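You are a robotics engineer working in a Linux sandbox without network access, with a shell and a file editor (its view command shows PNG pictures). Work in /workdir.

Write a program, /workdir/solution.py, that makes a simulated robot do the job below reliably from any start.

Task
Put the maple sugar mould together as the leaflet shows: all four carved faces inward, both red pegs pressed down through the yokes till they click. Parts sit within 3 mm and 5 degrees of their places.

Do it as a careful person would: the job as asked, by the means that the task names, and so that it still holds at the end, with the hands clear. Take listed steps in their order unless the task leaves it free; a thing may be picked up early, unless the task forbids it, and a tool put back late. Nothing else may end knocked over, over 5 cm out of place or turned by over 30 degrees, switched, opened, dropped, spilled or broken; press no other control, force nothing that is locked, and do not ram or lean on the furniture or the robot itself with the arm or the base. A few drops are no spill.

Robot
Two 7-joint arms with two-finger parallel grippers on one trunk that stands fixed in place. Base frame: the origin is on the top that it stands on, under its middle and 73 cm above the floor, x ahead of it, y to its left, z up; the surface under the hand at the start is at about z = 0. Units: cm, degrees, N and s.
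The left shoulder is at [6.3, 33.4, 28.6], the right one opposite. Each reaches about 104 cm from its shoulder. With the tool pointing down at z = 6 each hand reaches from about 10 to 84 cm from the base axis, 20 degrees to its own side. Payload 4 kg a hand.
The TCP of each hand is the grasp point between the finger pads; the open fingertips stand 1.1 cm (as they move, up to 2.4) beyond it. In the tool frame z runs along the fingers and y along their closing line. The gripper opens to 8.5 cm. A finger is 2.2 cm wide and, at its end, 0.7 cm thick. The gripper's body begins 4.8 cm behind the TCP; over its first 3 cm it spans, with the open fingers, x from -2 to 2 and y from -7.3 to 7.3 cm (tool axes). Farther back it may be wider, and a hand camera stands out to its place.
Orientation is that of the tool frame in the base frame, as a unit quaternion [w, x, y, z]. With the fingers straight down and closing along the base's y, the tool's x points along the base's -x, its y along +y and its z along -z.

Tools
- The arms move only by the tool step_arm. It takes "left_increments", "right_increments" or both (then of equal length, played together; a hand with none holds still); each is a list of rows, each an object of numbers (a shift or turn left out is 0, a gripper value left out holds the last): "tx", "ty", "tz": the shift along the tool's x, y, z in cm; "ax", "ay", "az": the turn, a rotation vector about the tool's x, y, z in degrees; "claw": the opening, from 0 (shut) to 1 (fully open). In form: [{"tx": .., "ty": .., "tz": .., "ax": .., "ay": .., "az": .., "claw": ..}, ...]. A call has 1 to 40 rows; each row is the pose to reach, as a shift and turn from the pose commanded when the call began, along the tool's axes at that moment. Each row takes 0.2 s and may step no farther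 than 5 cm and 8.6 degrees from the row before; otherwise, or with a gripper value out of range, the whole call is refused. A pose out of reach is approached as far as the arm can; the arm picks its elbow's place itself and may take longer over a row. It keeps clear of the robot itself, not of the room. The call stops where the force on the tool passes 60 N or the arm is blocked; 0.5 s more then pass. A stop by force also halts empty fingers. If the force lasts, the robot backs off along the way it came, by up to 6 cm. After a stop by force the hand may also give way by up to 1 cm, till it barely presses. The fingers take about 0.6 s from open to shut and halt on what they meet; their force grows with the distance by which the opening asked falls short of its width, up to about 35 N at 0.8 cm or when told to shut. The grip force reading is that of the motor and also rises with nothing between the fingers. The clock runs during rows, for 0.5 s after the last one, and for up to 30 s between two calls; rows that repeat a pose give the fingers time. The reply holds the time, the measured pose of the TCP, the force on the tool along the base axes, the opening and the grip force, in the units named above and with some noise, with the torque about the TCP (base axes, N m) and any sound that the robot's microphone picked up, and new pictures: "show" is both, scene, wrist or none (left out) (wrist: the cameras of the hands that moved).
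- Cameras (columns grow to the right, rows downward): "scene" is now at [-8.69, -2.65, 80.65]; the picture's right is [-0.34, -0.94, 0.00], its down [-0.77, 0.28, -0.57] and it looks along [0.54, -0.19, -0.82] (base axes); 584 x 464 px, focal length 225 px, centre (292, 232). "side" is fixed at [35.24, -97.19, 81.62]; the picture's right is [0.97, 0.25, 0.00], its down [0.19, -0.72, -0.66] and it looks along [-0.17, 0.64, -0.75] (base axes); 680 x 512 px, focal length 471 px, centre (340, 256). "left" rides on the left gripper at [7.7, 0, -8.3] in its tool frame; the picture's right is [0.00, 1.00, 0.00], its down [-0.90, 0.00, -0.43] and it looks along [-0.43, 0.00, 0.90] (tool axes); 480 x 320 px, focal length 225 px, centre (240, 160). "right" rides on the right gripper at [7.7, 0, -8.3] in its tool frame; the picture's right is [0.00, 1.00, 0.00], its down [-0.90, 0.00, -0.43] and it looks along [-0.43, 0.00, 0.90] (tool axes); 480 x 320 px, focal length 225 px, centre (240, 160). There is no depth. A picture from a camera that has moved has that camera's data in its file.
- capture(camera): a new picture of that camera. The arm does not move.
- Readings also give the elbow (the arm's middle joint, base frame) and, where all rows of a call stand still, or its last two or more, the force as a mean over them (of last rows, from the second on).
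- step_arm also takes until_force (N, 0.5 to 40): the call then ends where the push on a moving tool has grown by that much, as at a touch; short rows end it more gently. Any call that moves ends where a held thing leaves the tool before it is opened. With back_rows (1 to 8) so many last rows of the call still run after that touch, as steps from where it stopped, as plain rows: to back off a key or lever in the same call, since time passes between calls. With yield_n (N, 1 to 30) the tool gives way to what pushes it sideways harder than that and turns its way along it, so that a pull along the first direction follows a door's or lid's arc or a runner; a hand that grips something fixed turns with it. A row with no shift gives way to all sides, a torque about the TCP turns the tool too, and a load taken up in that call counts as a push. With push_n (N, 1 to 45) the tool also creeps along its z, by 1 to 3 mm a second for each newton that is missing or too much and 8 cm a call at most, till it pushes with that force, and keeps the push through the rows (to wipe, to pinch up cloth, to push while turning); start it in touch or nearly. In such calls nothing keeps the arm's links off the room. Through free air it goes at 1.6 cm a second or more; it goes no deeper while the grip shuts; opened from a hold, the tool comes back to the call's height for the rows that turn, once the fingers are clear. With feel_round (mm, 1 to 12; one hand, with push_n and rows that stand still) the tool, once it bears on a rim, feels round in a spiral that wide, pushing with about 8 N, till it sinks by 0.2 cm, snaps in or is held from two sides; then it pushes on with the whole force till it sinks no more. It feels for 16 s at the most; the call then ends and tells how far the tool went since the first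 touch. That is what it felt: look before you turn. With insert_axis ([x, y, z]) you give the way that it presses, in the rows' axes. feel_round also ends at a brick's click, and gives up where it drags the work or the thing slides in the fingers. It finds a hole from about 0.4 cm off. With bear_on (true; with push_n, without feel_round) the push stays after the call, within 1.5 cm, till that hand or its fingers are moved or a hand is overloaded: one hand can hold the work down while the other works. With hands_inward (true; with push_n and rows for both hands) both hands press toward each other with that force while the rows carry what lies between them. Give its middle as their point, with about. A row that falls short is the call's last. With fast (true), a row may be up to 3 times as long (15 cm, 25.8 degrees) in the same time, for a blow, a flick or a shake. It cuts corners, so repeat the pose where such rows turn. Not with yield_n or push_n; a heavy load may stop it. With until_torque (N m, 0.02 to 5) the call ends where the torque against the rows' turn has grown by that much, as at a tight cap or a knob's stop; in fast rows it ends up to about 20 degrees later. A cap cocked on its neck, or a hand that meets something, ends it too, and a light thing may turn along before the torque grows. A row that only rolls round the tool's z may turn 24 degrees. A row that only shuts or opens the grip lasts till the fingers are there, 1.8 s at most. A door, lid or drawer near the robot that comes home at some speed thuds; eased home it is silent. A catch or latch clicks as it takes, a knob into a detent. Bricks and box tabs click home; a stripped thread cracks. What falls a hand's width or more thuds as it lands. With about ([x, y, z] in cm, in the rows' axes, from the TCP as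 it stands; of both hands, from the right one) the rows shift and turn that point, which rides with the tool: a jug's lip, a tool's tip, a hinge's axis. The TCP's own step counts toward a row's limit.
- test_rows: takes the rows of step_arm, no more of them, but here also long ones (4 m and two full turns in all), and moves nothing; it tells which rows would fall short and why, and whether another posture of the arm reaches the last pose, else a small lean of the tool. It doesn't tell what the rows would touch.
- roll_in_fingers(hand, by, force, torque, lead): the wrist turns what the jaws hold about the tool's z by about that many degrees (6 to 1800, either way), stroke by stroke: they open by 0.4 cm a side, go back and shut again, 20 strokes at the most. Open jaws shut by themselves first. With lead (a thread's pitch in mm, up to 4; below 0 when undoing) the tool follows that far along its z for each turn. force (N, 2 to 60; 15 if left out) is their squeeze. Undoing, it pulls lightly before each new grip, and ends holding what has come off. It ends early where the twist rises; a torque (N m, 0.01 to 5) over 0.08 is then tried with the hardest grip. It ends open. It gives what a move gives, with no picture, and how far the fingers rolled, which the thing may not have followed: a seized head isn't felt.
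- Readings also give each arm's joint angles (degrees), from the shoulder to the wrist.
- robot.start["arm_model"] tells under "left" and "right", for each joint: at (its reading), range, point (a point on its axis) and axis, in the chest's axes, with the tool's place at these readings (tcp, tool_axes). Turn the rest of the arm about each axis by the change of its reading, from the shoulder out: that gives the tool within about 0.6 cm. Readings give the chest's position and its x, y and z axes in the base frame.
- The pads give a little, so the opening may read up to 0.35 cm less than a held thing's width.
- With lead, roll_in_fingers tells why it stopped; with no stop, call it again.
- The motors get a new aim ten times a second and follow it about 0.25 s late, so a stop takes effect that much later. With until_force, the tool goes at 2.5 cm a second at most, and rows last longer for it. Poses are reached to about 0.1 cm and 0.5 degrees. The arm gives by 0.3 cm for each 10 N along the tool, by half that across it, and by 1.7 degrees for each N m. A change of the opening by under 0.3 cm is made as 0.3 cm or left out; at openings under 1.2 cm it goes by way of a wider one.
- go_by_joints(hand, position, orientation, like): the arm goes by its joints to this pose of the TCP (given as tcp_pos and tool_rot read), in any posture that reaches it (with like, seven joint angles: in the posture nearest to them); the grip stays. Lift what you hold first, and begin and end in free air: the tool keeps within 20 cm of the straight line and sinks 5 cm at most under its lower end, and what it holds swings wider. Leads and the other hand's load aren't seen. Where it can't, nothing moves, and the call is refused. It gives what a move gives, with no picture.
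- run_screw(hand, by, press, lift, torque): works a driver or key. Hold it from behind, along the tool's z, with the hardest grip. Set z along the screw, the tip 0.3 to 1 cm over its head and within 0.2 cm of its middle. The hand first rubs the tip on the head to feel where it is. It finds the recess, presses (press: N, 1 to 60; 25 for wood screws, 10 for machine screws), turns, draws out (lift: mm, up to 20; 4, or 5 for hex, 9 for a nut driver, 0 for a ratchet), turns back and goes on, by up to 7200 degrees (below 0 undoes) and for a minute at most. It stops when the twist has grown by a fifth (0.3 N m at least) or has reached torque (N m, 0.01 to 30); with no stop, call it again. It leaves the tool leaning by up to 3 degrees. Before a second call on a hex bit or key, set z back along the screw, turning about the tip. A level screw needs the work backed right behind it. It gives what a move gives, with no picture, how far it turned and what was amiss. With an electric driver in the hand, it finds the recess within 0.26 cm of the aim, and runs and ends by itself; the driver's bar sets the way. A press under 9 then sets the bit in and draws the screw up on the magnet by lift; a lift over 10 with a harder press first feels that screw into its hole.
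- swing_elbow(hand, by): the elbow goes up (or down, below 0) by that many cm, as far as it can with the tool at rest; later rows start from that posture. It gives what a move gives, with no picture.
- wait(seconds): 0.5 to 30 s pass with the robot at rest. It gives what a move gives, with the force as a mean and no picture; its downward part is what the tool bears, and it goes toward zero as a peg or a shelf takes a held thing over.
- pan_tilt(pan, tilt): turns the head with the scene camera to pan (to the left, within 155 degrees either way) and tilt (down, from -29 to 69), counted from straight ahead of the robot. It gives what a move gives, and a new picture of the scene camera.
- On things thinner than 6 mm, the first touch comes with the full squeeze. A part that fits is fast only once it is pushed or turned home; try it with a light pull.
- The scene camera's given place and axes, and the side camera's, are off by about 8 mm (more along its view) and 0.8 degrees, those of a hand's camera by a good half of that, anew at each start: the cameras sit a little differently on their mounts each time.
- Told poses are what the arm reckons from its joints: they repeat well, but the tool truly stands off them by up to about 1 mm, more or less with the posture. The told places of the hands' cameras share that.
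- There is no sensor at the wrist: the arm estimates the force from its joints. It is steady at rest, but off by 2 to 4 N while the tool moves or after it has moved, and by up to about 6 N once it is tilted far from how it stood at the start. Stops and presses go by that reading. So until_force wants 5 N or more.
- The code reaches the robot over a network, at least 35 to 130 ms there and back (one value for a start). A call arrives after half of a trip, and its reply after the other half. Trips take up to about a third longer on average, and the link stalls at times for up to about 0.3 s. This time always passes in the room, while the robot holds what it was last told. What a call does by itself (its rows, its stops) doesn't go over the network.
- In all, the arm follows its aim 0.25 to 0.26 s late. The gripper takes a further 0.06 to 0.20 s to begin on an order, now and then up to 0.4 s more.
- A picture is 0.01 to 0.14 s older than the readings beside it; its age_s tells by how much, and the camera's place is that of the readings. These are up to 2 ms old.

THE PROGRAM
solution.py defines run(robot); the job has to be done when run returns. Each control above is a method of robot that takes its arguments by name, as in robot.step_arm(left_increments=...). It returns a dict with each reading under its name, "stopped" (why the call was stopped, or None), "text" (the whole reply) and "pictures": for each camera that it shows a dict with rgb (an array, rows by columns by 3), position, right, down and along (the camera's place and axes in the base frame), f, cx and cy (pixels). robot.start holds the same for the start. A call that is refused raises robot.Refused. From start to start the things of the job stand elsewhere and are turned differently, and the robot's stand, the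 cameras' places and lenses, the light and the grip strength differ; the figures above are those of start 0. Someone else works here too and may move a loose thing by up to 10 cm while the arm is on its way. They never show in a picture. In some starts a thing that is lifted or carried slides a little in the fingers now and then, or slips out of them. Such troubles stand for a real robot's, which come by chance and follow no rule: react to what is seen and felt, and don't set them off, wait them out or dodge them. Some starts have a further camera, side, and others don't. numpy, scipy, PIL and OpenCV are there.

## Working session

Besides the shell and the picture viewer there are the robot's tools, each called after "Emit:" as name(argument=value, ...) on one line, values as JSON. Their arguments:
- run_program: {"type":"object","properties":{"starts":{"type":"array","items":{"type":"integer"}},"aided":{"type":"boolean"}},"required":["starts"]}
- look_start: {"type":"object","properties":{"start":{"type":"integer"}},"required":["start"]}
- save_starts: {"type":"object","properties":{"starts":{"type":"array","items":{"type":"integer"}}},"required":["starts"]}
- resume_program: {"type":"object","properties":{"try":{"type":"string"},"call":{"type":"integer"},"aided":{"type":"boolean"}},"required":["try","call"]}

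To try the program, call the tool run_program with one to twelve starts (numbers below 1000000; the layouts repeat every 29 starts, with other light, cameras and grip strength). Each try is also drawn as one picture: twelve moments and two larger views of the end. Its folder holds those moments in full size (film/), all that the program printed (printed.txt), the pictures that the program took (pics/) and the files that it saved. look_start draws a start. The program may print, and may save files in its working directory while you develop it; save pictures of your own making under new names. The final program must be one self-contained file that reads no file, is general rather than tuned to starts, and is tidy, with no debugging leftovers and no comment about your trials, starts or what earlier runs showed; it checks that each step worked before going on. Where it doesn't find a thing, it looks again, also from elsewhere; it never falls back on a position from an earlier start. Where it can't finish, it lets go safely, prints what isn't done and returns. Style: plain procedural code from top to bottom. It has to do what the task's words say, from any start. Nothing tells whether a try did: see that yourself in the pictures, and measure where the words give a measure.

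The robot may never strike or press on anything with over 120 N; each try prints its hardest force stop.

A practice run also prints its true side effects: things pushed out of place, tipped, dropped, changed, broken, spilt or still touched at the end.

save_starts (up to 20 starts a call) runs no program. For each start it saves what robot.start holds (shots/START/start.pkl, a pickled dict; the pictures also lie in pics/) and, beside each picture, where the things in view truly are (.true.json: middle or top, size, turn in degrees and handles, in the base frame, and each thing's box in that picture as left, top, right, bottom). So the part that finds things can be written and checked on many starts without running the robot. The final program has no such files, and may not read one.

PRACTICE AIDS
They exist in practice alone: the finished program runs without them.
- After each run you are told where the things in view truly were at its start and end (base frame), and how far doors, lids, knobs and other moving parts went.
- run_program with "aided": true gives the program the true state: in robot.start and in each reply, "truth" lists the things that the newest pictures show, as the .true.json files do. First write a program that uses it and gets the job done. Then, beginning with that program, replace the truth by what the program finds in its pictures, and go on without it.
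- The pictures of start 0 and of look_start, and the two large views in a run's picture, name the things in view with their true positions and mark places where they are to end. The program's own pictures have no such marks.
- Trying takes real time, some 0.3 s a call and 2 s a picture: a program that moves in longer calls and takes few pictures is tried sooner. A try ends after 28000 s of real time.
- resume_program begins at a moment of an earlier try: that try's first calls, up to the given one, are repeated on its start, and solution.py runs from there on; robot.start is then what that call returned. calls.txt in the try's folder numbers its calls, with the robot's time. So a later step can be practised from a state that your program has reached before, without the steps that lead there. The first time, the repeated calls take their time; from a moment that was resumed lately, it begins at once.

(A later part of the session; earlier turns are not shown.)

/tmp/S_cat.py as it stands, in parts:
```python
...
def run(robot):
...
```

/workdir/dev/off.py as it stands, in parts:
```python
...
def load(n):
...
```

```bash
cd /workdir; show(){ echo "== $1"; awk -F'[][ ]' -v a=$2 -v b=$3 '$2>=a && $2<=b' runs/$1/log.txt | grep -vE "found (side|end|yoke|block|peg)|around" | cut -c1-210; }; show 029_start326 312 345;  OMP_NUM_THREADS=1 python3 dev/see.py runs/029_start326 275 280 291 302 315 321 -s 1.1 -c 3
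```

```text
== 029_start326
[313 739s] STOP step_arm stopped in row 3 (right hand): the force on the tool changed by as much as was asked; the commanded pose now lies on the
[315 739s] SLID [ 0.042 -0.015  0.033  0.004 -1.261  0.029] 0.704 0.704 146.900 1 0.217
[315 739s] mould [((0.63), 270), ((0.92), 167), ((0.91), 228), ((0.69), 129), ((0.69), 140), ((0.71), 250), ((0.83), 146)] [ 0.009 -0.014 -0.005  0.005  0.077  0.029]
[315 739s] down 3 [ 0.064  0.188  1.051  0.422  1.245 -0.115] 1.180 [ 0.7 -0.5  0.7]
[318 742s] held [ 0.027  0.001 -0.058  0.007  0.065 -0.014] 0.804 0.804 182.600 1 0.066
[318 742s] mould [((0.67), 286), ((0.92), 193), ((0.94), 256), ((0.71), 129), ((0.88), 162), ((0.72), 325), ((0.93), 182)] [ 0.041  0.    -0.054  0.007  0.077 -0.009]
[318 742s] miss [ 0.186 -0.125 -1.215  0.146 -1.265 -0.673]
[321 745s] held [ 0.03  -0.009 -0.028  0.01  -0.073  0.014] 0.751 0.751 165.600 1 0.054
[321 745s] mould [((0.64), 270), ((0.9), 158), ((0.93), 233), ((0.71), 129), ((0.84), 152), ((0.69), 295), ((0.87), 167)] [ 0.034 -0.009 -0.026  0.01  -0.007  0.026]
[321 745s] miss [-0.029  0.003 -0.35   0.064 -0.071  0.183]
[322 748s] last [-0.056 -0.022 -0.04   0.064 -0.071  0.183]
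[323 750s] STOP step_arm stopped in row 10 (right hand): the force on the tool changed by as much as was asked; the commanded pose now lies on th
[324 758s] felt -0.670 [ 1.3  1.5 -0.2]
[328 761s] held [ 0.04  -0.023 -0.054  0.    -0.035  0.038] 0.693 0.693 126.900 1 0.080
[328 761s] mould [((0.57), 261), ((0.85), 165), ((0.91), 210), ((0.67), 125), ((0.79), 126), ((0.68), 242), ((0.87), 128)] [ 0.045 -0.027 -0.038 -0.    -0.095  0.056]
[328 761s] down 4 [-0.016  0.076  0.152  0.195  0.63  -0.028] 0.217 [0.  1.9 5.3]
[333 766s] seated? end [ 0.144  0.031 -0.119  0.211 -0.189 -1.164] 0.758 0.911 153.000
[333 766s] seated? end [ 0.028  0.185 -0.091  0.859 -0.417  1.503] 0.828 0.852 166.600
[333 766s] seated? yoke [-0.047 -0.095 -0.074 -0.091 -0.342  0.085] 0.893 0.894 405.600
[333 766s] seated? yoke [-0.043  0.06  -0.085  1.093  0.114 -0.266] 0.692 0.808 371.400
[333 766s] plan peg right 4.393 [  0.      0.     10.286   0.    180.      0.   ] mould [  25.494   11.879    1.932    0.041    0.111 -165.999]
[337 795s] refit peg [  33.789  -22.007    0.612    0.012   -0.014 -124.113] 0.833 42.500
[339 799s] refit peg [  33.752  -22.015    0.612    0.012   -0.015 -124.113] 0.811 66.900
[341 801s] refit peg [  33.709  -22.06     0.612    0.013   -0.014 -124.113] 0.784 95.300
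[342 803s] picked [-0.064 -0.005 -0.015  0.064  0.01  -0.215] 2.020
```

View /tmp/a.png

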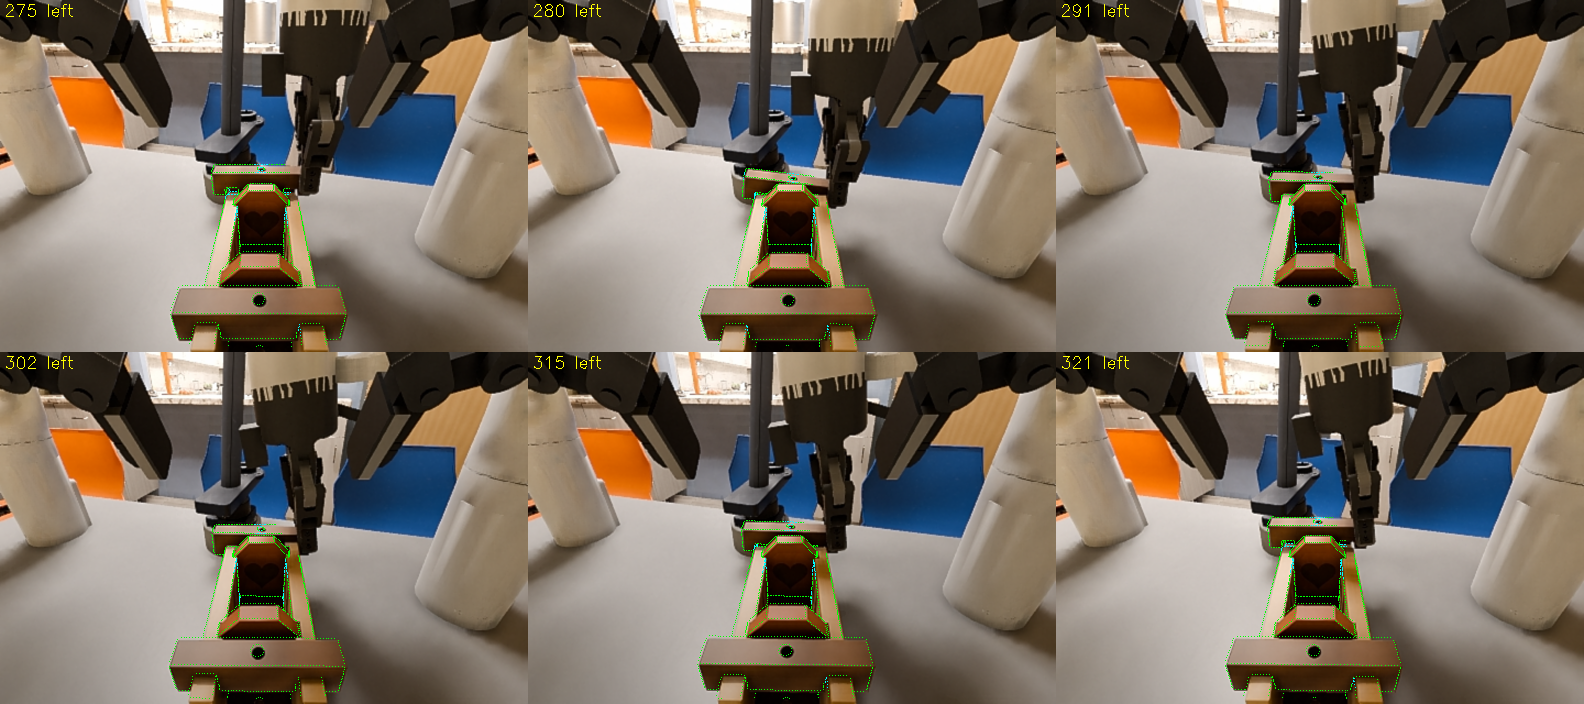

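```bash
cd /workdir; cp -r src /tmp/src_ctx11b; python3 dev/final.py /workdir/solution.py; python3 -c "import solution"; grep -nE "note\(|open\(|pickle|truth|STOP_AFTER" solution.py
```

```text
unused top set()
2176 lines
```

Emit:
run_program(starts=[266,267,269,270,271,272,273,274,275,276,277,355])

```text
start 266: the program ran to its end; ended at 921 s after 367 calls; force stops 0; side effects: none; picture: runs/030_start266/film.png
truly, at the start (base frame, cm): mould base middle [20.2, 8.0, 1.1], turned -89.0 degrees; mould side middle [23.1, 36.4, 3.3], turned -102.0 degrees; mould end middle [25.9, -17.9, 3.9], turned -119.0 degrees; notched yoke middle [18.6, -35.1, 1.5], turned 128.0 degrees; mould side middle [28.7, 33.9, 3.3], turned -89.0 degrees; mould end middle [30.1, -26.1, 3.9], turned -93.0 degrees; notched yoke middle [10.3, -22.4, 1.5], turned -45.0 degrees; locking peg middle [33.2, -38.6, 5.3], turned 92.0 degrees; locking peg middle [33.4, -43.6, 5.3], turned 92.0 degrees; water pitcher middle [46.2, -2.1, 9.5], turned 120.0 degrees; plastic tumbler middle [46.0, -29.0, 5.3], turned 90.0 degrees; plastic tumbler middle [49.0, -20.0, 5.3], turned 90.0 degrees; plastic tumbler middle [49.0, -38.0, 5.3], turned 90.0 degrees; peg block middle [33.3, -41.1, 1.6], turned -88.0 degrees; leaflet middle [44.4, 33.9, 13.3], turned -99.0 degrees
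truly, at the end (base frame, cm): mould base middle [20.3, 8.1, 1.1], turned -89.0 degrees; mould side middle [16.9, 8.1, 4.7], turned 91.0 degrees; mould end middle [20.3, 13.1, 6.1], turned 1.0 degrees; notched yoke middle [20.4, 0.6, 7.5], turned -89.0 degrees; mould side middle [23.7, 8.1, 4.7], turned -89.0 degrees; mould end middle [20.4, 3.1, 6.1], turned -179.0 degrees; notched yoke middle [20.2, 15.6, 7.5], turned -89.0 degrees; locking peg middle [20.2, 15.5, 6.1], turned -89.0 degrees; locking peg middle [20.4, 0.6, 6.1], turned 90.0 degrees; leaflet middle [44.4, 33.9, 13.3], turned -99.0 degrees; peg block middle [33.3, -41.1, 1.6], turned -88.0 degrees; plastic tumbler middle [49.0, -38.0, 5.3], turned 90.0 degrees; plastic tumbler middle [46.0, -29.0, 5.3], turned 90.0 degrees; cubby 12 door middle [42.9, 92.1, 37.8], turned to 0.0 degrees (shut 0.0, open 95.0)
truly, parts that move: cubby 11 door turns from 0 (shut) to 95 (open) degrees: 0 at the start, 0 to 0 on the way, 0 at the end; cubby 12 door turns from 0 (shut) to 95 (open) degrees: 0 at the start, 0 to 0 on the way, 0 at the end; cubby 8 door turns from 0 (shut) to 95 (open) degrees: 0 at the start, 0 to 0 on the way, 0 at the end
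The mould is together.

start 267: the program ran to its end; ended at 2579 s after 844 calls; force stops 0; side effects: none; picture: runs/030_start267/film.png
truly, at the start (base frame, cm): mould base middle [21.6, 23.4, 1.1], turned -90.0 degrees; mould side middle [10.0, 52.7, 3.3], turned -110.0 degrees; mould end middle [17.0, -2.2, 3.9], turned -73.0 degrees; notched yoke middle [30.7, 3.3, 1.5], turned -96.0 degrees; mould side middle [34.0, 48.8, 3.3], turned -90.0 degrees; mould end middle [9.2, -12.8, 3.9], turned -117.0 degrees; notched yoke middle [27.5, -28.6, 1.5], turned 110.0 degrees; locking peg middle [32.8, -16.3, 5.3], turned 89.0 degrees; locking peg middle [32.7, -21.3, 5.3], turned 89.0 degrees; plastic tumbler middle [46.0, -9.0, 5.3], turned 90.0 degrees; leaflet middle [49.6, 52.1, 13.3], turned -88.0 degrees; plastic tumbler middle [49.0, 0.0, 5.3], turned 90.0 degrees; plastic tumbler middle [49.0, -18.0, 5.3], turned 90.0 degrees; water pitcher middle [46.2, 17.9, 9.5], turned 120.0 degrees; peg block middle [32.8, -18.8, 1.6], turned -91.0 degrees
truly, at the end (base frame, cm): mould base middle [21.4, 23.8, 1.1], turned -91.0 degrees; mould side middle [18.0, 23.8, 4.7], turned 89.0 degrees; mould end middle [21.5, 28.8, 6.1], turned -1.0 degrees; notched yoke middle [21.6, 31.2, 7.5], turned -91.0 degrees; mould side middle [24.8, 23.7, 4.7], turned -91.0 degrees; mould end middle [21.3, 18.8, 6.1], turned 179.0 degrees; notched yoke middle [21.3, 16.2, 7.5], turned -91.0 degrees; locking peg middle [21.6, 31.2, 6.1], turned -68.0 degrees; locking peg middle [21.2, 16.2, 6.1], turned -92.0 degrees; leaflet middle [49.6, 52.1, 13.3], turned -88.0 degrees; water pitcher middle [46.2, 17.9, 9.5], turned 120.0 degrees
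The mould is together.

start 269: the program ran to its end; ended at 932 s after 366 calls; force stops 0; side effects: none; picture: runs/030_start269/film.png
truly, at the start (base frame, cm): mould base middle [15.7, 10.6, 1.1], turned -87.0 degrees; mould side middle [21.9, 34.3, 3.3], turned -75.0 degrees; mould end middle [23.3, -20.6, 3.9], turned -113.0 degrees; notched yoke middle [18.6, -12.7, 1.5], turned -106.0 degrees; mould side middle [36.5, 30.4, 3.3], turned -59.0 degrees; mould end middle [27.9, -27.7, 3.9], turned -90.0 degrees; notched yoke middle [36.5, -20.8, 1.5], turned -144.0 degrees; locking peg middle [36.7, -30.9, 5.3], turned 74.0 degrees; locking peg middle [35.3, -35.7, 5.3], turned 74.0 degrees; water pitcher middle [51.2, -2.1, 9.5], turned 120.0 degrees; leaflet middle [55.5, 34.8, 13.3], turned -86.0 degrees; plastic tumbler middle [51.0, -29.0, 5.3], turned 90.0 degrees; plastic tumbler middle [54.0, -38.0, 5.3], turned 90.0 degrees; plastic tumbler middle [54.0, -20.0, 5.3], turned 90.0 degrees; peg block middle [36.0, -33.3, 1.6], turned -106.0 degrees
truly, at the end (base frame, cm): mould base middle [15.6, 10.8, 1.1], turned -88.0 degrees; mould side middle [12.2, 10.7, 4.7], turned 92.0 degrees; mould end middle [15.4, 15.8, 6.1], turned 2.0 degrees; notched yoke middle [15.9, 3.4, 7.5], turned -88.0 degrees; mould side middle [19.0, 10.9, 4.7], turned -88.0 degrees; mould end middle [15.8, 5.8, 6.1], turned -178.0 degrees; notched yoke middle [15.3, 18.3, 7.5], turned 92.0 degrees; locking peg middle [15.9, 3.3, 6.1], turned -88.0 degrees; locking peg middle [15.3, 18.2, 6.1], turned -88.0 degrees; peg block middle [36.0, -33.3, 1.6], turned -105.0 degrees; leaflet middle [55.5, 34.8, 13.3], turned -86.0 degrees; plastic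 tumbler middle [54.0, -38.0, 5.3], turned 90.0 degrees; plastic tumbler middle [51.0, -29.0, 5.3], turned 90.0 degrees
truly, parts that move: cubby 11 door turns from 0 (shut) to 95 (open) degrees: 0 at the start, 0 to 0 on the way, 0 at the end
The mould is together.

start 270: the program ran to its end; ended at 1805 s after 648 calls; force stops 0; side effects: none; picture: runs/030_start270/film.png
truly, at the start (base frame, cm): mould base middle [16.3, -14.9, 1.1], turned 14.0 degrees; mould side middle [21.2, 12.1, 3.3], turned -68.0 degrees; mould end middle [19.2, -37.1, 3.9], turned -115.0 degrees; notched yoke middle [4.4, -51.5, 1.5], turned -158.0 degrees; mould side middle [29.7, 17.2, 3.3], turned -100.0 degrees; mould end middle [32.3, -40.2, 3.9], turned -89.0 degrees; notched yoke middle [19.0, -61.8, 1.5], turned -164.0 degrees; locking peg middle [35.9, -48.2, 5.3], turned 63.0 degrees; locking peg middle [33.6, -52.7, 5.3], turned 63.0 degrees; plastic tumbler middle [46.0, -49.0, 5.3], turned 90.0 degrees; water pitcher middle [46.2, -22.1, 9.5], turned 120.0 degrees; plastic tumbler middle [49.0, -58.0, 5.3], turned 90.0 degrees; plastic tumbler middle [49.0, -40.0, 5.3], turned 90.0 degrees; leaflet middle [49.6, 16.5, 13.3], turned -85.0 degrees; peg block middle [34.8, -50.5, 1.6], turned -117.0 degrees
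truly, at the end (base frame, cm): mould base middle [16.2, -15.0, 1.1], turned 13.0 degrees; mould side middle [15.5, -11.7, 4.7], turned 13.0 degrees; mould end middle [21.1, -13.9, 6.1], turned -77.0 degrees; notched yoke middle [9.0, -16.6, 7.5], turned 13.0 degrees; mould side middle [17.0, -18.3, 4.7], turned -167.0 degrees; mould end middle [11.4, -16.1, 6.1], turned 103.0 degrees; notched yoke middle [23.6, -13.3, 7.5], turned 13.0 degrees; locking peg middle [23.6, -13.3, 6.1], turned 13.0 degrees; locking peg middle [9.0, -16.6, 6.1], turned -138.0 degrees; cubby 12 door middle [42.9, 72.1, 37.8], turned to 0.0 degrees (shut 0.0, open 95.0); cubby 11 door middle [12.9, 72.1, 37.8], turned to 0.0 degrees (shut 0.0, open 95.0); peg block middle [34.8, -50.5, 1.6], turned -117.0 degrees; plastic tumbler middle [46.0, -49.0, 5.3], turned 90.0 degrees; plastic tumbler middle [49.0, -58.0, 5.3], turned 90.0 degrees; plastic tumbler middle [49.0, -40.0, 5.3], turned 90.0 degrees; water pitcher middle [46.2, -22.1, 9.5], turned 120.0 degrees
truly, parts that move: cubby 12 door turns from 0 (shut) to 95 (open) degrees: 0 at the start, 0 to 0 on the way, 0 at the end; cubby 11 door turns from 0 (shut) to 95 (open) degrees: 0 at the start, 0 to 0 on the way, 0 at the end
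The mould is together.

start 271: the program ran to its end; ended at 2528 s after 932 calls; force stops 0; side effects: none; picture: runs/030_start271/film.png
truly, at the start (base frame, cm): mould base middle [22.5, 17.7, 1.1], turned -166.0 degrees; mould side middle [23.6, 40.9, 3.3], turned -90.0 degrees; mould end middle [12.2, -17.6, 3.9], turned -122.0 degrees; notched yoke middle [19.4, -6.0, 1.5], turned 89.0 degrees; mould side middle [33.3, 40.8, 3.3], turned -122.0 degrees; mould end middle [16.3, -25.3, 3.9], turned -65.0 degrees; notched yoke middle [21.1, -44.9, 1.5], turned -128.0 degrees; locking peg middle [33.9, -23.4, 5.3], turned 90.0 degrees; locking peg middle [33.9, -28.4, 5.3], turned 90.0 degrees; water pitcher middle [51.2, 2.9, 9.5], turned 120.0 degrees; plastic tumbler middle [51.0, -24.0, 5.3], turned 90.0 degrees; plastic tumbler middle [54.0, -33.0, 5.3], turned 90.0 degrees; plastic tumbler middle [54.0, -15.0, 5.3], turned 90.0 degrees; peg block middle [33.9, -25.9, 1.6], turned -90.0 degrees; leaflet middle [54.7, 39.5, 13.3], turned -97.0 degrees
truly, at the end (base frame, cm): mould base middle [22.3, 16.9, 1.1], turned -169.0 degrees; mould side middle [21.7, 20.2, 4.7], turned 11.0 degrees; mould end middle [27.2, 17.8, 6.1], turned -79.0 degrees; notched yoke middle [15.0, 15.4, 7.5], turned -169.0 degrees; mould side middle [23.0, 13.5, 4.7], turned -169.0 degrees; mould end middle [17.4, 15.9, 6.1], turned 101.0 degrees; notched yoke middle [29.7, 18.2, 7.5], turned 11.0 degrees; locking peg middle [29.7, 18.2, 6.1], turned -12.0 degrees; locking peg middle [14.9, 15.4, 6.1], turned 32.0 degrees; leaflet middle [54.7, 39.5, 13.3], turned -97.0 degrees; peg block middle [33.9, -25.9, 1.6], turned -90.0 degrees;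 plastic tumbler middle [54.0, -33.0, 5.3], turned 90.0 degrees; plastic tumbler middle [51.0, -24.0, 5.3], turned 90.0 degrees
The mould is together.

start 272: the program ran to its end; ended at 1804 s after 624 calls; force stops 0; side effects: none; picture: runs/030_start272/film.png
truly, at the start (base frame, cm): mould base middle [15.0, 4.2, 1.1], turned -86.0 degrees; mould side middle [28.0, 20.4, 3.3], turned -89.0 degrees; mould end middle [31.9, -25.4, 3.9], turned -118.0 degrees; notched yoke middle [41.5, -59.8, 1.5], turned -72.0 degrees; mould side middle [39.4, 4.7, 3.3], turned -68.0 degrees; mould end middle [27.2, -44.5, 3.9], turned -87.0 degrees; notched yoke middle [24.4, -14.1, 1.5], turned 5.0 degrees; locking peg middle [36.3, -38.2, 5.3], turned 109.0 degrees; locking peg middle [37.9, -42.9, 5.3], turned 109.0 degrees; leaflet middle [56.2, 16.8, 13.3], turned -89.0 degrees; plastic tumbler middle [51.0, -44.0, 5.3], turned 90.0 degrees; water pitcher middle [51.2, -17.1, 9.5], turned 120.0 degrees; peg block middle [37.1, -40.5, 1.6], turned -71.0 degrees; plastic tumbler middle [54.0, -35.0, 5.3], turned 90.0 degrees; plastic tumbler middle [54.0, -53.0, 5.3], turned 90.0 degrees
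truly, at the end (base frame, cm): mould base middle [15.0, 4.1, 1.1], turned -86.0 degrees; mould side middle [18.4, 4.4, 4.7], turned -86.0 degrees; mould end middle [14.7, 9.1, 6.1], turned 4.0 degrees; notched yoke middle [14.5, 11.6, 7.5], turned -86.0 degrees; mould side middle [11.6, 4.0, 4.7], turned 93.0 degrees; mould end middle [15.3, -0.8, 6.1], turned -176.0 degrees; notched yoke middle [15.4, -3.3, 7.5], turned 94.0 degrees; locking peg middle [15.4, -3.2, 6.1], turned -87.0 degrees; locking peg middle [14.5, 11.6, 6.1], turned 78.0 degrees; cubby 11 door middle [17.9, 77.1, 37.8], turned to 0.0 degrees (shut 0.0, open 95.0); cubby 12 door middle [47.9, 77.1, 37.8], turned to 0.0 degrees (shut 0.0, open 95.0); peg block middle [37.1, -40.5, 1.6], turned -71.0 degrees; plastic tumbler middle [51.0, -44.0, 5.3], turned 90.0 degrees; plastic tumbler middle [54.0, -53.0, 5.3], turned 90.0 degrees; plastic tumbler middle [54.0, -35.0, 5.3], turned 90.0 degrees; cubby 7 door middle [17.9, 77.1, 67.8], turned to 0.0 degrees (shut 0.0, open 95.0)
truly, parts that move: cubby 12 door turns from 0 (shut) to 95 (open) degrees: 0 at the start, 0 to 0 on the way, 0 at the end; cubby 11 door turns from 0 (shut) to 95 (open) degrees: 0 at the start, 0 to 0 on the way, 0 at the end; cubby 7 door turns from 0 (shut) to 95 (open) degrees: 0 at the start, 0 to 0 on the way, 0 at the end
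The mould is together.

start 273: the program ran to its end; ended at 928 s after 389 calls; force stops 0; side effects: none; picture: runs/030_start273/film.png
truly, at the start (base frame, cm): mould base middle [14.8, -9.7, 1.1], turned 82.0 degrees; mould side middle [16.5, 15.1, 3.3], turned -64.0 degrees; mould end middle [16.1, -31.8, 3.9], turned -119.0 degrees; notched yoke middle [30.4, -32.7, 1.5], turned -89.0 degrees; mould side middle [25.6, 16.2, 3.3], turned -98.0 degrees; mould end middle [13.4, -47.7, 3.9], turned -121.0 degrees; notched yoke middle [38.0, -42.2, 1.5], turned 3.0 degrees; locking peg middle [30.4, -50.6, 5.3], turned 86.0 degrees; locking peg middle [30.0, -55.6, 5.3], turned 86.0 degrees; plastic tumbler middle [54.0, -53.0, 5.3], turned 90.0 degrees; plastic tumbler middle [51.0, -44.0, 5.3], turned 90.0 degrees; peg block middle [30.2, -53.1, 1.6], turned -94.0 degrees; water pitcher middle [51.2, -17.1, 9.5], turned 120.0 degrees; plastic tumbler middle [54.0, -35.0, 5.3], turned 90.0 degrees; leaflet middle [49.2, 22.0, 13.3], turned -91.0 degrees
truly, at the end (base frame, cm): mould base middle [14.9, -9.9, 1.1], turned 81.0 degrees; mould side middle [11.6, -9.3, 4.7], turned 81.0 degrees; mould end middle [14.1, -14.8, 6.1], turned 171.0 degrees; notched yoke middle [13.8, -17.2, 7.5], turned 81.0 degrees; mould side middle [18.3, -10.4, 4.7], turned -99.0 degrees; mould end middle [15.6, -4.9, 6.1], turned -9.0 degrees; notched yoke middle [16.1, -2.4, 7.5], turned 81.0 degrees; locking peg middle [16.1, -2.4, 6.1], turned 81.0 degrees; locking peg middle [13.8, -17.2, 6.1], turned -99.0 degrees; cubby 11 door middle [17.9, 77.1, 37.8], turned to 0.0 degrees (shut 0.0, open 95.0); cubby 12 door middle [47.9, 77.1,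 37.8], turned to 0.0 degrees (shut 0.0, open 95.0); peg block middle [30.2, -53.1, 1.6], turned -94.0 degrees; plastic tumbler middle [51.0, -44.0, 5.3], turned 90.0 degrees; plastic tumbler middle [54.0, -53.0, 5.3], turned 90.0 degrees; plastic tumbler middle [54.0, -35.0, 5.3], turned 90.0 degrees; leaflet middle [49.2, 22.0, 13.3], turned -91.0 degrees
truly, parts that move: cubby 12 door turns from 0 (shut) to 95 (open) degrees: 0 at the start, 0 to 0 on the way, 0 at the end; cubby 11 door turns from 0 (shut) to 95 (open) degrees: 0 at the start, 0 to 0 on the way, 0 at the end; cubby 7 door turns from 0 (shut) to 95 (open) degrees: 0 at the start, 0 to 0 on the way, 0 at the end
The mould is together.

start 274: the program ran to its end; ended at 961 s after 394 calls; force stops 0; side effects: none; picture: runs/030_start274/film.png
truly, at the start (base frame, cm): mould base middle [26.7, 11.3, 1.1], turned -13.0 degrees; mould side middle [27.8, 34.8, 3.3], turned -98.0 degrees; mould end middle [24.9, -6.2, 3.9], turned -78.0 degrees; notched yoke middle [35.7, -38.6, 1.5], turned 13.0 degrees; mould side middle [38.1, 39.9, 3.3], turned -79.0 degrees; mould end middle [24.4, -22.6, 3.9], turned -82.0 degrees; notched yoke middle [3.6, -25.8, 1.5], turned 91.0 degrees; locking peg middle [30.7, -19.6, 5.3], turned 78.0 degrees; locking peg middle [29.6, -24.5, 5.3], turned 78.0 degrees; leaflet middle [56.7, 39.0, 13.3], turned -92.0 degrees; plastic tumbler middle [51.0, -24.0, 5.3], turned 90.0 degrees; plastic tumbler middle [54.0, -15.0, 5.3], turned 90.0 degrees; water pitcher middle [51.2, 2.9, 9.5], turned 120.0 degrees; plastic tumbler middle [54.0, -33.0, 5.3], turned 90.0 degrees; peg block middle [30.1, -22.0, 1.6], turned -102.0 degrees
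truly, at the end (base frame, cm): mould base middle [26.7, 11.3, 1.1], turned -12.0 degrees; mould side middle [27.4, 14.6, 4.7], turned -12.0 degrees; mould end middle [31.5, 10.1, 6.1], turned -102.0 degrees; notched yoke middle [34.0, 9.6, 7.5], turned -12.0 degrees; mould side middle [26.0, 7.9, 4.7], turned 168.0 degrees; mould end middle [21.8, 12.3, 6.1], turned 78.0 degrees; notched yoke middle [19.4, 12.8, 7.5], turned 168.0 degrees; locking peg middle [19.4, 12.8, 6.1], turned 167.0 degrees; locking peg middle [34.0, 9.6, 6.1], turned 168.0 degrees; leaflet middle [56.7, 39.0, 13.3], turned -92.0 degrees; plastic tumbler middle [54.0, -33.0, 5.3], turned 90.0 degrees; peg block middle [30.1, -22.0, 1.6], turned -102.0 degrees; plastic tumbler middle [51.0, -24.0, 5.3], turned 90.0 degrees
The mould is together.

start 275: the program ran to its end; ended at 2488 s after 795 calls; force stops 0; side effects: none; picture: runs/030_start275/film.png
truly, at the start (base frame, cm): mould base middle [20.8, 4.3, 1.1], turned -170.0 degrees; mould side middle [19.3, 30.2, 3.3], turned -101.0 degrees; mould end middle [30.7, -30.6, 3.9], turned -80.0 degrees; notched yoke middle [22.2, -40.0, 1.5], turned -176.0 degrees; mould side middle [31.1, 23.0, 3.3], turned -59.0 degrees; mould end middle [19.9, -27.3, 3.9], turned -121.0 degrees; notched yoke middle [26.2, -18.2, 1.5], turned 0.0 degrees; locking peg middle [33.2, -43.7, 5.3], turned 117.0 degrees; locking peg middle [35.5, -48.2, 5.3], turned 117.0 degrees; water pitcher middle [51.2, -7.1, 9.5], turned 120.0 degrees; plastic tumbler middle [51.0, -34.0, 5.3], turned 90.0 degrees; plastic tumbler middle [54.0, -43.0, 5.3], turned 90.0 degrees; plastic tumbler middle [54.0, -25.0, 5.3], turned 90.0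 degrees; peg block middle [34.4, -46.0, 1.6], turned -63.0 degrees; leaflet middle [53.8, 29.9, 13.3], turned -100.0 degrees
truly, at the end (base frame, cm): mould base middle [20.8, 4.4, 1.1], turned -170.0 degrees; mould side middle [21.4, 1.0, 4.7], turned -170.0 degrees; mould end middle [25.8, 5.2, 6.1], turned -80.0 degrees; notched yoke middle [13.4, 3.0, 7.5], turned 10.0 degrees; mould side middle [20.3, 7.7, 4.7], turned 10.0 degrees; mould end middle [15.9, 3.5, 6.1], turned 100.0 degrees; notched yoke middle [28.2, 5.6, 7.5], turned -170.0 degrees; locking peg middle [28.2, 5.6, 6.1], turned -4.0 degrees; locking peg middle [13.4, 3.0, 6.1], turned -139.0 degrees; peg block middle [34.4, -46.0, 1.6], turned -63.0 degrees; cubby 11 door middle [17.9, 87.1, 37.8], turned to 0.0 degrees (shut 0.0, open 95.0); plastic tumbler middle [54.0, -43.0, 5.3], turned 90.0 degrees; plastic tumbler middle [51.0, -34.0, 5.3], turned 90.0 degrees; leaflet middle [53.8, 29.9, 13.3], turned -100.0 degrees; cubby 12 door middle [47.9, 87.1, 37.8], turned to 0.0 degrees (shut 0.0, open 95.0)
truly, parts that move: cubby 12 door turns from 0 (shut) to 95 (open) degrees: 0 at the start, 0 to 0 on the way, 0 at the end; cubby 11 door turns from 0 (shut) to 95 (open) degrees: 0 at the start, 0 to 0 on the way, 0 at the end
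The mould is together.

start 276: the program ran to its end; ended at 2238 s after 774 calls; force stops 0; side effects: none; picture: runs/030_start276/film.png
truly, at the start (base frame, cm): mould base middle [22.3, 2.6, 1.1], turned -162.0 degrees; mould side middle [21.9, 26.7, 3.3], turned -109.0 degrees; mould end middle [30.3, -21.4, 3.9], turned -50.0 degrees; notched yoke middle [19.7, -10.2, 1.5], turned -74.0 degrees; mould side middle [35.5, 27.6, 3.3], turned -99.0 degrees; mould end middle [17.1, -39.3, 3.9], turned -70.0 degrees; notched yoke middle [7.0, -19.4, 1.5], turned -12.0 degrees; locking peg middle [36.4, -29.4, 5.3], turned 126.0 degrees; locking peg middle [39.4, -33.5, 5.3], turned 126.0 degrees; plastic tumbler middle [51.0, -34.0, 5.3], turned 90.0 degrees; plastic tumbler middle [54.0, -43.0, 5.3], turned 90.0 degrees; plastic tumbler middle [54.0, -25.0, 5.3], turned 90.0 degrees; peg block middle [37.9, -31.4, 1.6], turned -54.0 degrees; water pitcher middle [51.2, -7.1, 9.5], turned 120.0 degrees; leaflet middle [54.1, 27.4, 13.3], turned -84.0 degrees
truly, at the end (base frame, cm): mould base middle [22.4, 2.7, 1.1], turned -162.0 degrees; mould side middle [21.3, 6.0, 4.7], turned 18.0 degrees; mould end middle [27.2, 4.2, 6.1], turned -72.0 degrees; notched yoke middle [15.3, 0.4, 7.5], turned -162.0 degrees; mould side middle [23.5, -0.5, 4.7], turned -162.0 degrees; mould end middle [17.7, 1.1, 6.1], turned 108.0 degrees; notched yoke middle [29.5, 5.0, 7.5], turned 18.0 degrees; locking peg middle [29.5, 5.1, 6.1], turned -36.0 degrees; locking peg middle [15.3, 0.4, 6.1], turned 19.0 degrees; peg block middle [37.9, -31.5, 1.6], turned -53.0 degrees; cubby 11 door middle [17.9, 87.1, 37.8], turned to 0.0 degrees (shut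 0.0, open 95.0); plastic tumbler middle [54.0, -43.0, 5.3], turned 90.0 degrees; plastic tumbler middle [51.0, -34.0, 5.3], turned 90.0 degrees; cubby 12 door middle [47.9, 87.1, 37.8], turned to 0.0 degrees (shut 0.0, open 95.0); leaflet middle [54.1, 27.4, 13.3], turned -84.0 degrees
truly, parts that move: cubby 12 door turns from 0 (shut) to 95 (open) degrees: 0 at the start, 0 to 0 on the way, 0 at the end; cubby 11 door turns from 0 (shut) to 95 (open) degrees: 0 at the start, 0 to 0 on the way, 0 at the end
The mould is together.

start 277: the program ran to its end; ended at 1595 s after 548 calls; force stops 0; side effects: none; picture: runs/030_start277/film.png
truly, at the start (base frame, cm): mould base middle [20.5, 24.3, 1.1], turned -107.0 degrees; mould side middle [13.4, 49.7, 3.3], turned -61.0 degrees; mould end middle [11.4, 1.8, 3.9], turned -107.0 degrees; notched yoke middle [12.2, -12.7, 1.5], turned 159.0 degrees; mould side middle [27.1, 51.0, 3.3], turned -104.0 degrees; mould end middle [20.0, -13.8, 3.9], turned -104.0 degrees; notched yoke middle [20.5, 6.0, 1.5], turned -118.0 degrees; locking peg middle [27.5, -16.3, 5.3], turned 123.0 degrees; locking peg middle [30.3, -20.4, 5.3], turned 123.0 degrees; leaflet middle [44.6, 47.8, 13.3], turned -90.0 degrees; water pitcher middle [41.2, 12.9, 9.5], turned 120.0 degrees; plastic tumbler middle [44.0, -5.0, 5.3], turned 90.0 degrees; plastic tumbler middle [41.0, -14.0, 5.3], turned 90.0 degrees; plastic tumbler middle [44.0, -23.0, 5.3], turned 90.0 degrees; peg block middle [28.9, -18.3, 1.6], turned -57.0 degrees
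truly, at the end (base frame, cm): mould base middle [20.4, 24.3, 1.1], turned -107.0 degrees; mould side middle [23.6, 23.3, 4.7], turned -107.0 degrees; mould end middle [18.9, 19.5, 6.1], turned 163.0 degrees; notched yoke middle [18.2, 17.1, 7.5], turned 73.0 degrees; mould side middle [17.2, 25.3, 4.7], turned 73.0 degrees; mould end middle [21.9, 29.1, 6.1], turned -17.0 degrees; notched yoke middle [22.6, 31.4, 7.5], turned -107.0 degrees; locking peg middle [18.2, 17.1, 6.1], turned 74.0 degrees; locking peg middle [22.6, 31.4, 6.1], turned -45.0 degrees; leaflet middle [44.6, 47.8, 13.3], turned -90.0 degrees; plastic tumbler middle [44.0, -23.0, 5.3], turned 90.0 degrees
The mould is together.

start 355: the program ran to its end; ended at 1007 s after 394 calls; force stops 0; side effects: none; picture: runs/030_start355/film.png
truly, at the start (base frame, cm): mould base middle [18.1, 10.1, 1.1], turned -165.0 degrees; mould side middle [21.3, 46.7, 3.3], turned -114.0 degrees; mould end middle [21.7, -13.8, 3.9], turned -83.0 degrees; notched yoke middle [9.3, -9.8, 1.5], turned -97.0 degrees; mould side middle [30.2, 36.5, 3.3], turned -91.0 degrees; mould end middle [20.6, -21.7, 3.9], turned -63.0 degrees; notched yoke middle [35.8, -35.2, 1.5], turned 47.0 degrees; locking peg middle [33.9, -22.0, 5.3], turned 56.0 degrees; locking peg middle [31.1, -26.1, 5.3], turned 56.0 degrees; water pitcher middle [46.2, 7.9, 9.5], turned 120.0 degrees; plastic tumbler middle [49.0, -28.0, 5.3], turned 90.0 degrees; plastic tumbler middle [46.0, -19.0, 5.3], turned 90.0 degrees; plastic tumbler middle [49.0, -10.0, 5.3], turned 90.0 degrees; peg block middle [32.5, -24.1, 1.6], turned -124.0 degrees; leaflet middle [45.3, 43.7, 13.3], turned -86.0 degrees
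truly, at the end (base frame, cm): mould base middle [18.2, 10.2, 1.1], turned -166.0 degrees; mould side middle [19.0, 6.9, 4.7], turned -166.0 degrees; mould end middle [23.0, 11.3, 6.1], turned -76.0 degrees; notched yoke middle [25.5, 12.0, 7.5], turned -166.0 degrees; mould side middle [17.3, 13.5, 4.7], turned 14.0 degrees; mould end middle [13.3, 8.9, 6.1], turned 104.0 degrees; notched yoke middle [11.0, 8.3, 7.5], turned -166.0 degrees; locking peg middle [11.0, 8.2, 6.1], turned 14.0 degrees; locking peg middle [25.5, 12.0, 6.1], turned 14.0 degrees; leaflet middle [45.3, 43.7, 13.3], turned -86.0 degrees; plastic tumbler middle [49.0, -28.0, 5.3], turned 90.0 degrees; peg block middle [32.4, -24.1, 1.6], turned -124.0 degrees
The mould is together.
```

```bash
cd /workdir; cat runs/030_start267/pics/006_left.json; cat > dev/why.py <<'E'
# why.py run... : finds the surveys of a final-build try and tiles the pictures before each
import sys,json,glob,numpy as np,cv2
rows=[]
for R in sys.argv[1:]:
    fs=sorted(glob.glob(R+'/pics/*_left.json')+glob.glob(R+'/pics/*_right.json'),key=lambda f:int(f.split('/')[-1].split('_')[0]))
    fs=[f for f in fs if not f.split('/')[-1].startswith('000')]
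    J=[json.load(open(f)) for f in fs]
    key=[k for k in J[0] if 'pos' in k][0]
    P=np.array([j[key] for j in J])
    ref=P[:16]
    hit=[np.linalg.norm(ref-p,axis=1).min()<0.6 for p in P]
    starts=[i for i in range(20,len(P)-3) if all(hit[i:i+3]) and not any(hit[i-3:i])]
    print(R,[fs[i].split('/')[-1][:-5] for i in starts])
    for i in starts:
        ims=[]
        for k in (i-3,i-2,i-1):
            im=cv2.resize(cv2.imread(fs[k][:-5]+'.png'),None,fx=.55,fy=.55,interpolation=cv2.INTER_AREA)
            cv2.putText(im,R.split('start')[-1]+' '+fs[k].split('/')[-1][:-5],(3,14),0,.45,(0,255,255),1); ims.append(im)
        rows.append(np.hstack(ims))
if len(rows)%2: rows.append(rows[0]*0)
h=len(rows)//2
cv2.imwrite('/tmp/a.png',np.hstack([np.vstack(rows[:h]),np.vstack(rows[h:])]))
E
python3 dev/why.py runs/030_start{266,267,269,270,271,273,274,355}
```

```text
runs/030_start266 []
runs/030_start267 ['171_left', '253_left', '406_left', '475_left', '674_left', '769_left']
runs/030_start269 []
runs/030_start270 ['129_left', '282_left', '399_left']
runs/030_start271 ['229_left', '470_left', '672_left', '795_left']
runs/030_start273 []
runs/030_start274 []
runs/030_start355 []cat: runs/030_start267/pics/006_left.json: No such file or directory
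```

View /tmp/a.png

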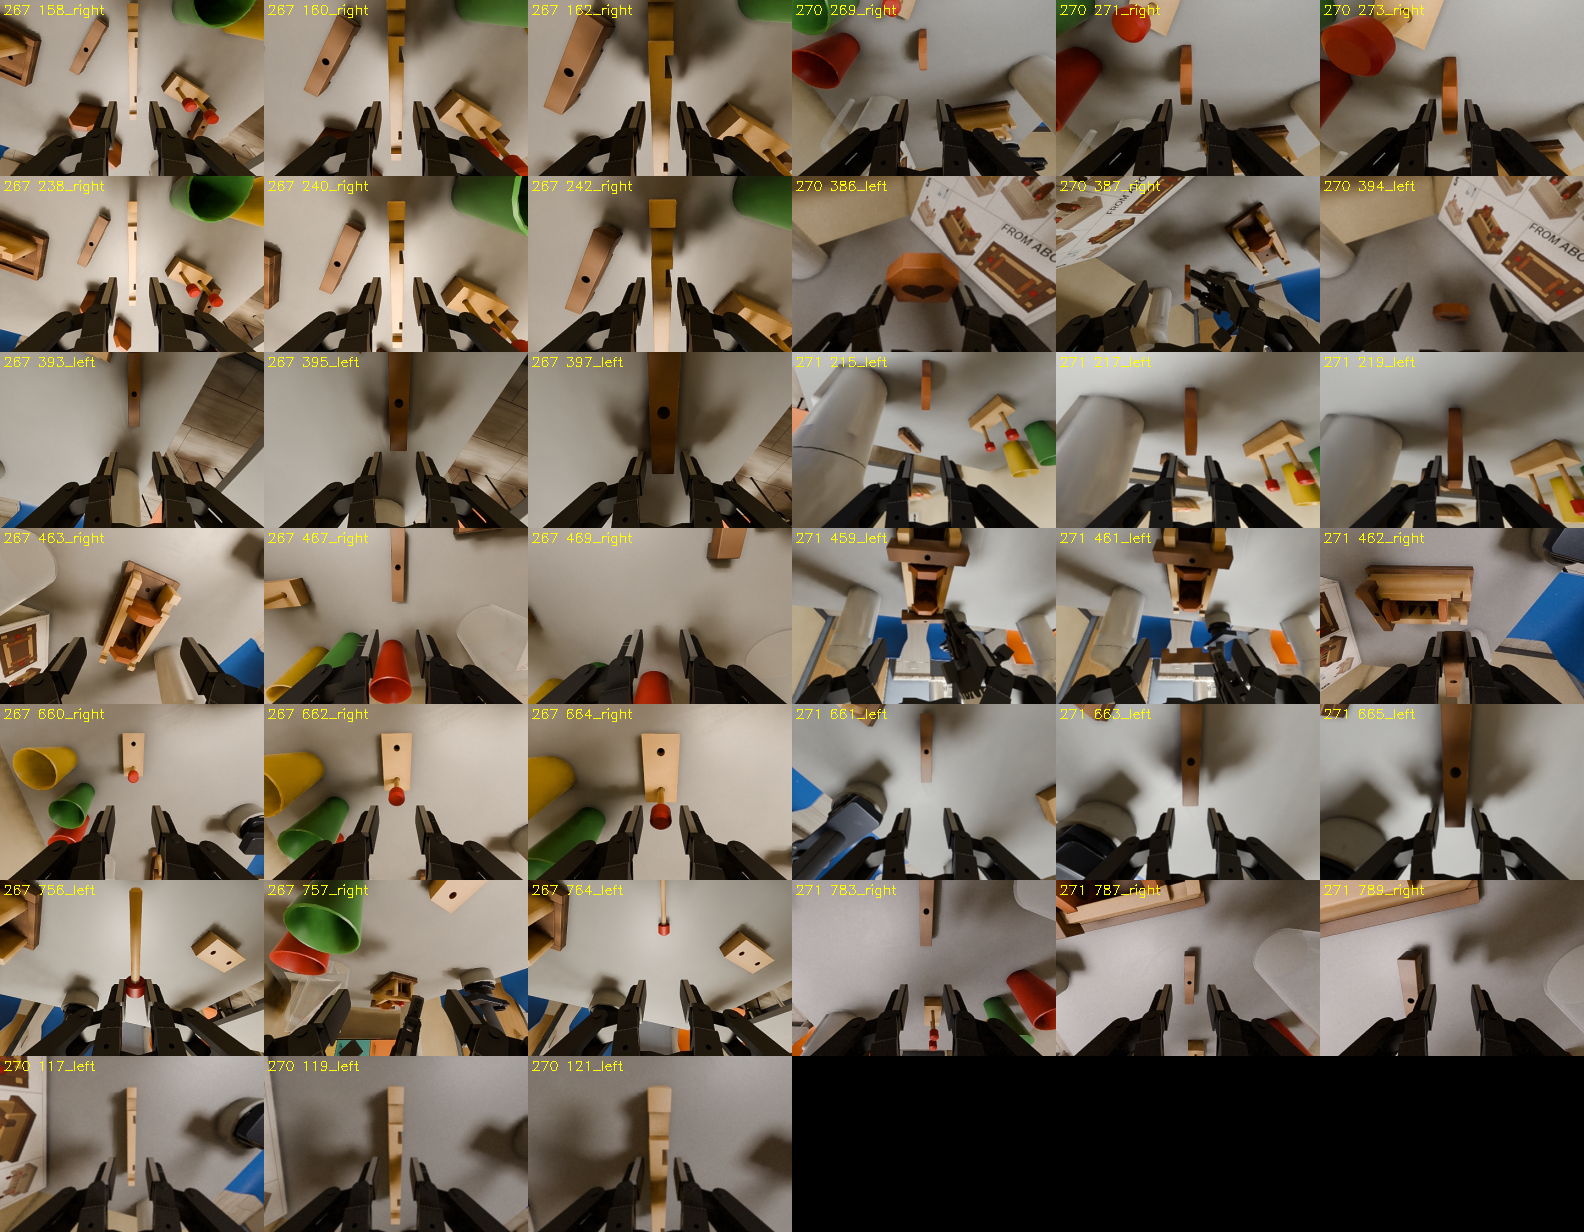

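```bash
cd /workdir; python3 dev/why.py runs/030_start{272,275,276,277}; cp /tmp/a.png /tmp/b.png; ls runs/030_start271/pics | grep png | awk -F_ '$1>=380 && $1<=475' | tr '\n' ' '
```

```text
runs/030_start272 ['127_left', '276_left', '381_left', '515_left']
runs/030_start275 ['114_left', '422_left', '561_left', '629_left', '694_left']
runs/030_start276 ['374_left', '451_left', '531_left', '609_left', '682_left']
runs/030_start277 ['368_left', '430_left']
383_left.png 384_right.png 386_left.png 387_right.png 389_left.png 390_right.png 394_left.png 395_right.png 399_left.png 400_right.png 405_right.png 408_right.png 410_right.png 419_right.png 420_left.png 422_right.png 423_left.png 425_right.png 426_left.png 432_right.png 433_left.png 435_right.png 436_left.png 438_right.png 439_left.png 444_right.png 445_left.png 447_right.png 448_left.png 450_right.png 451_left.png 455_right.png 456_left.png 458_right.png 459_left.png 461_left.png 462_right.png 470_left.png 472_left.png 474_left.png 
```

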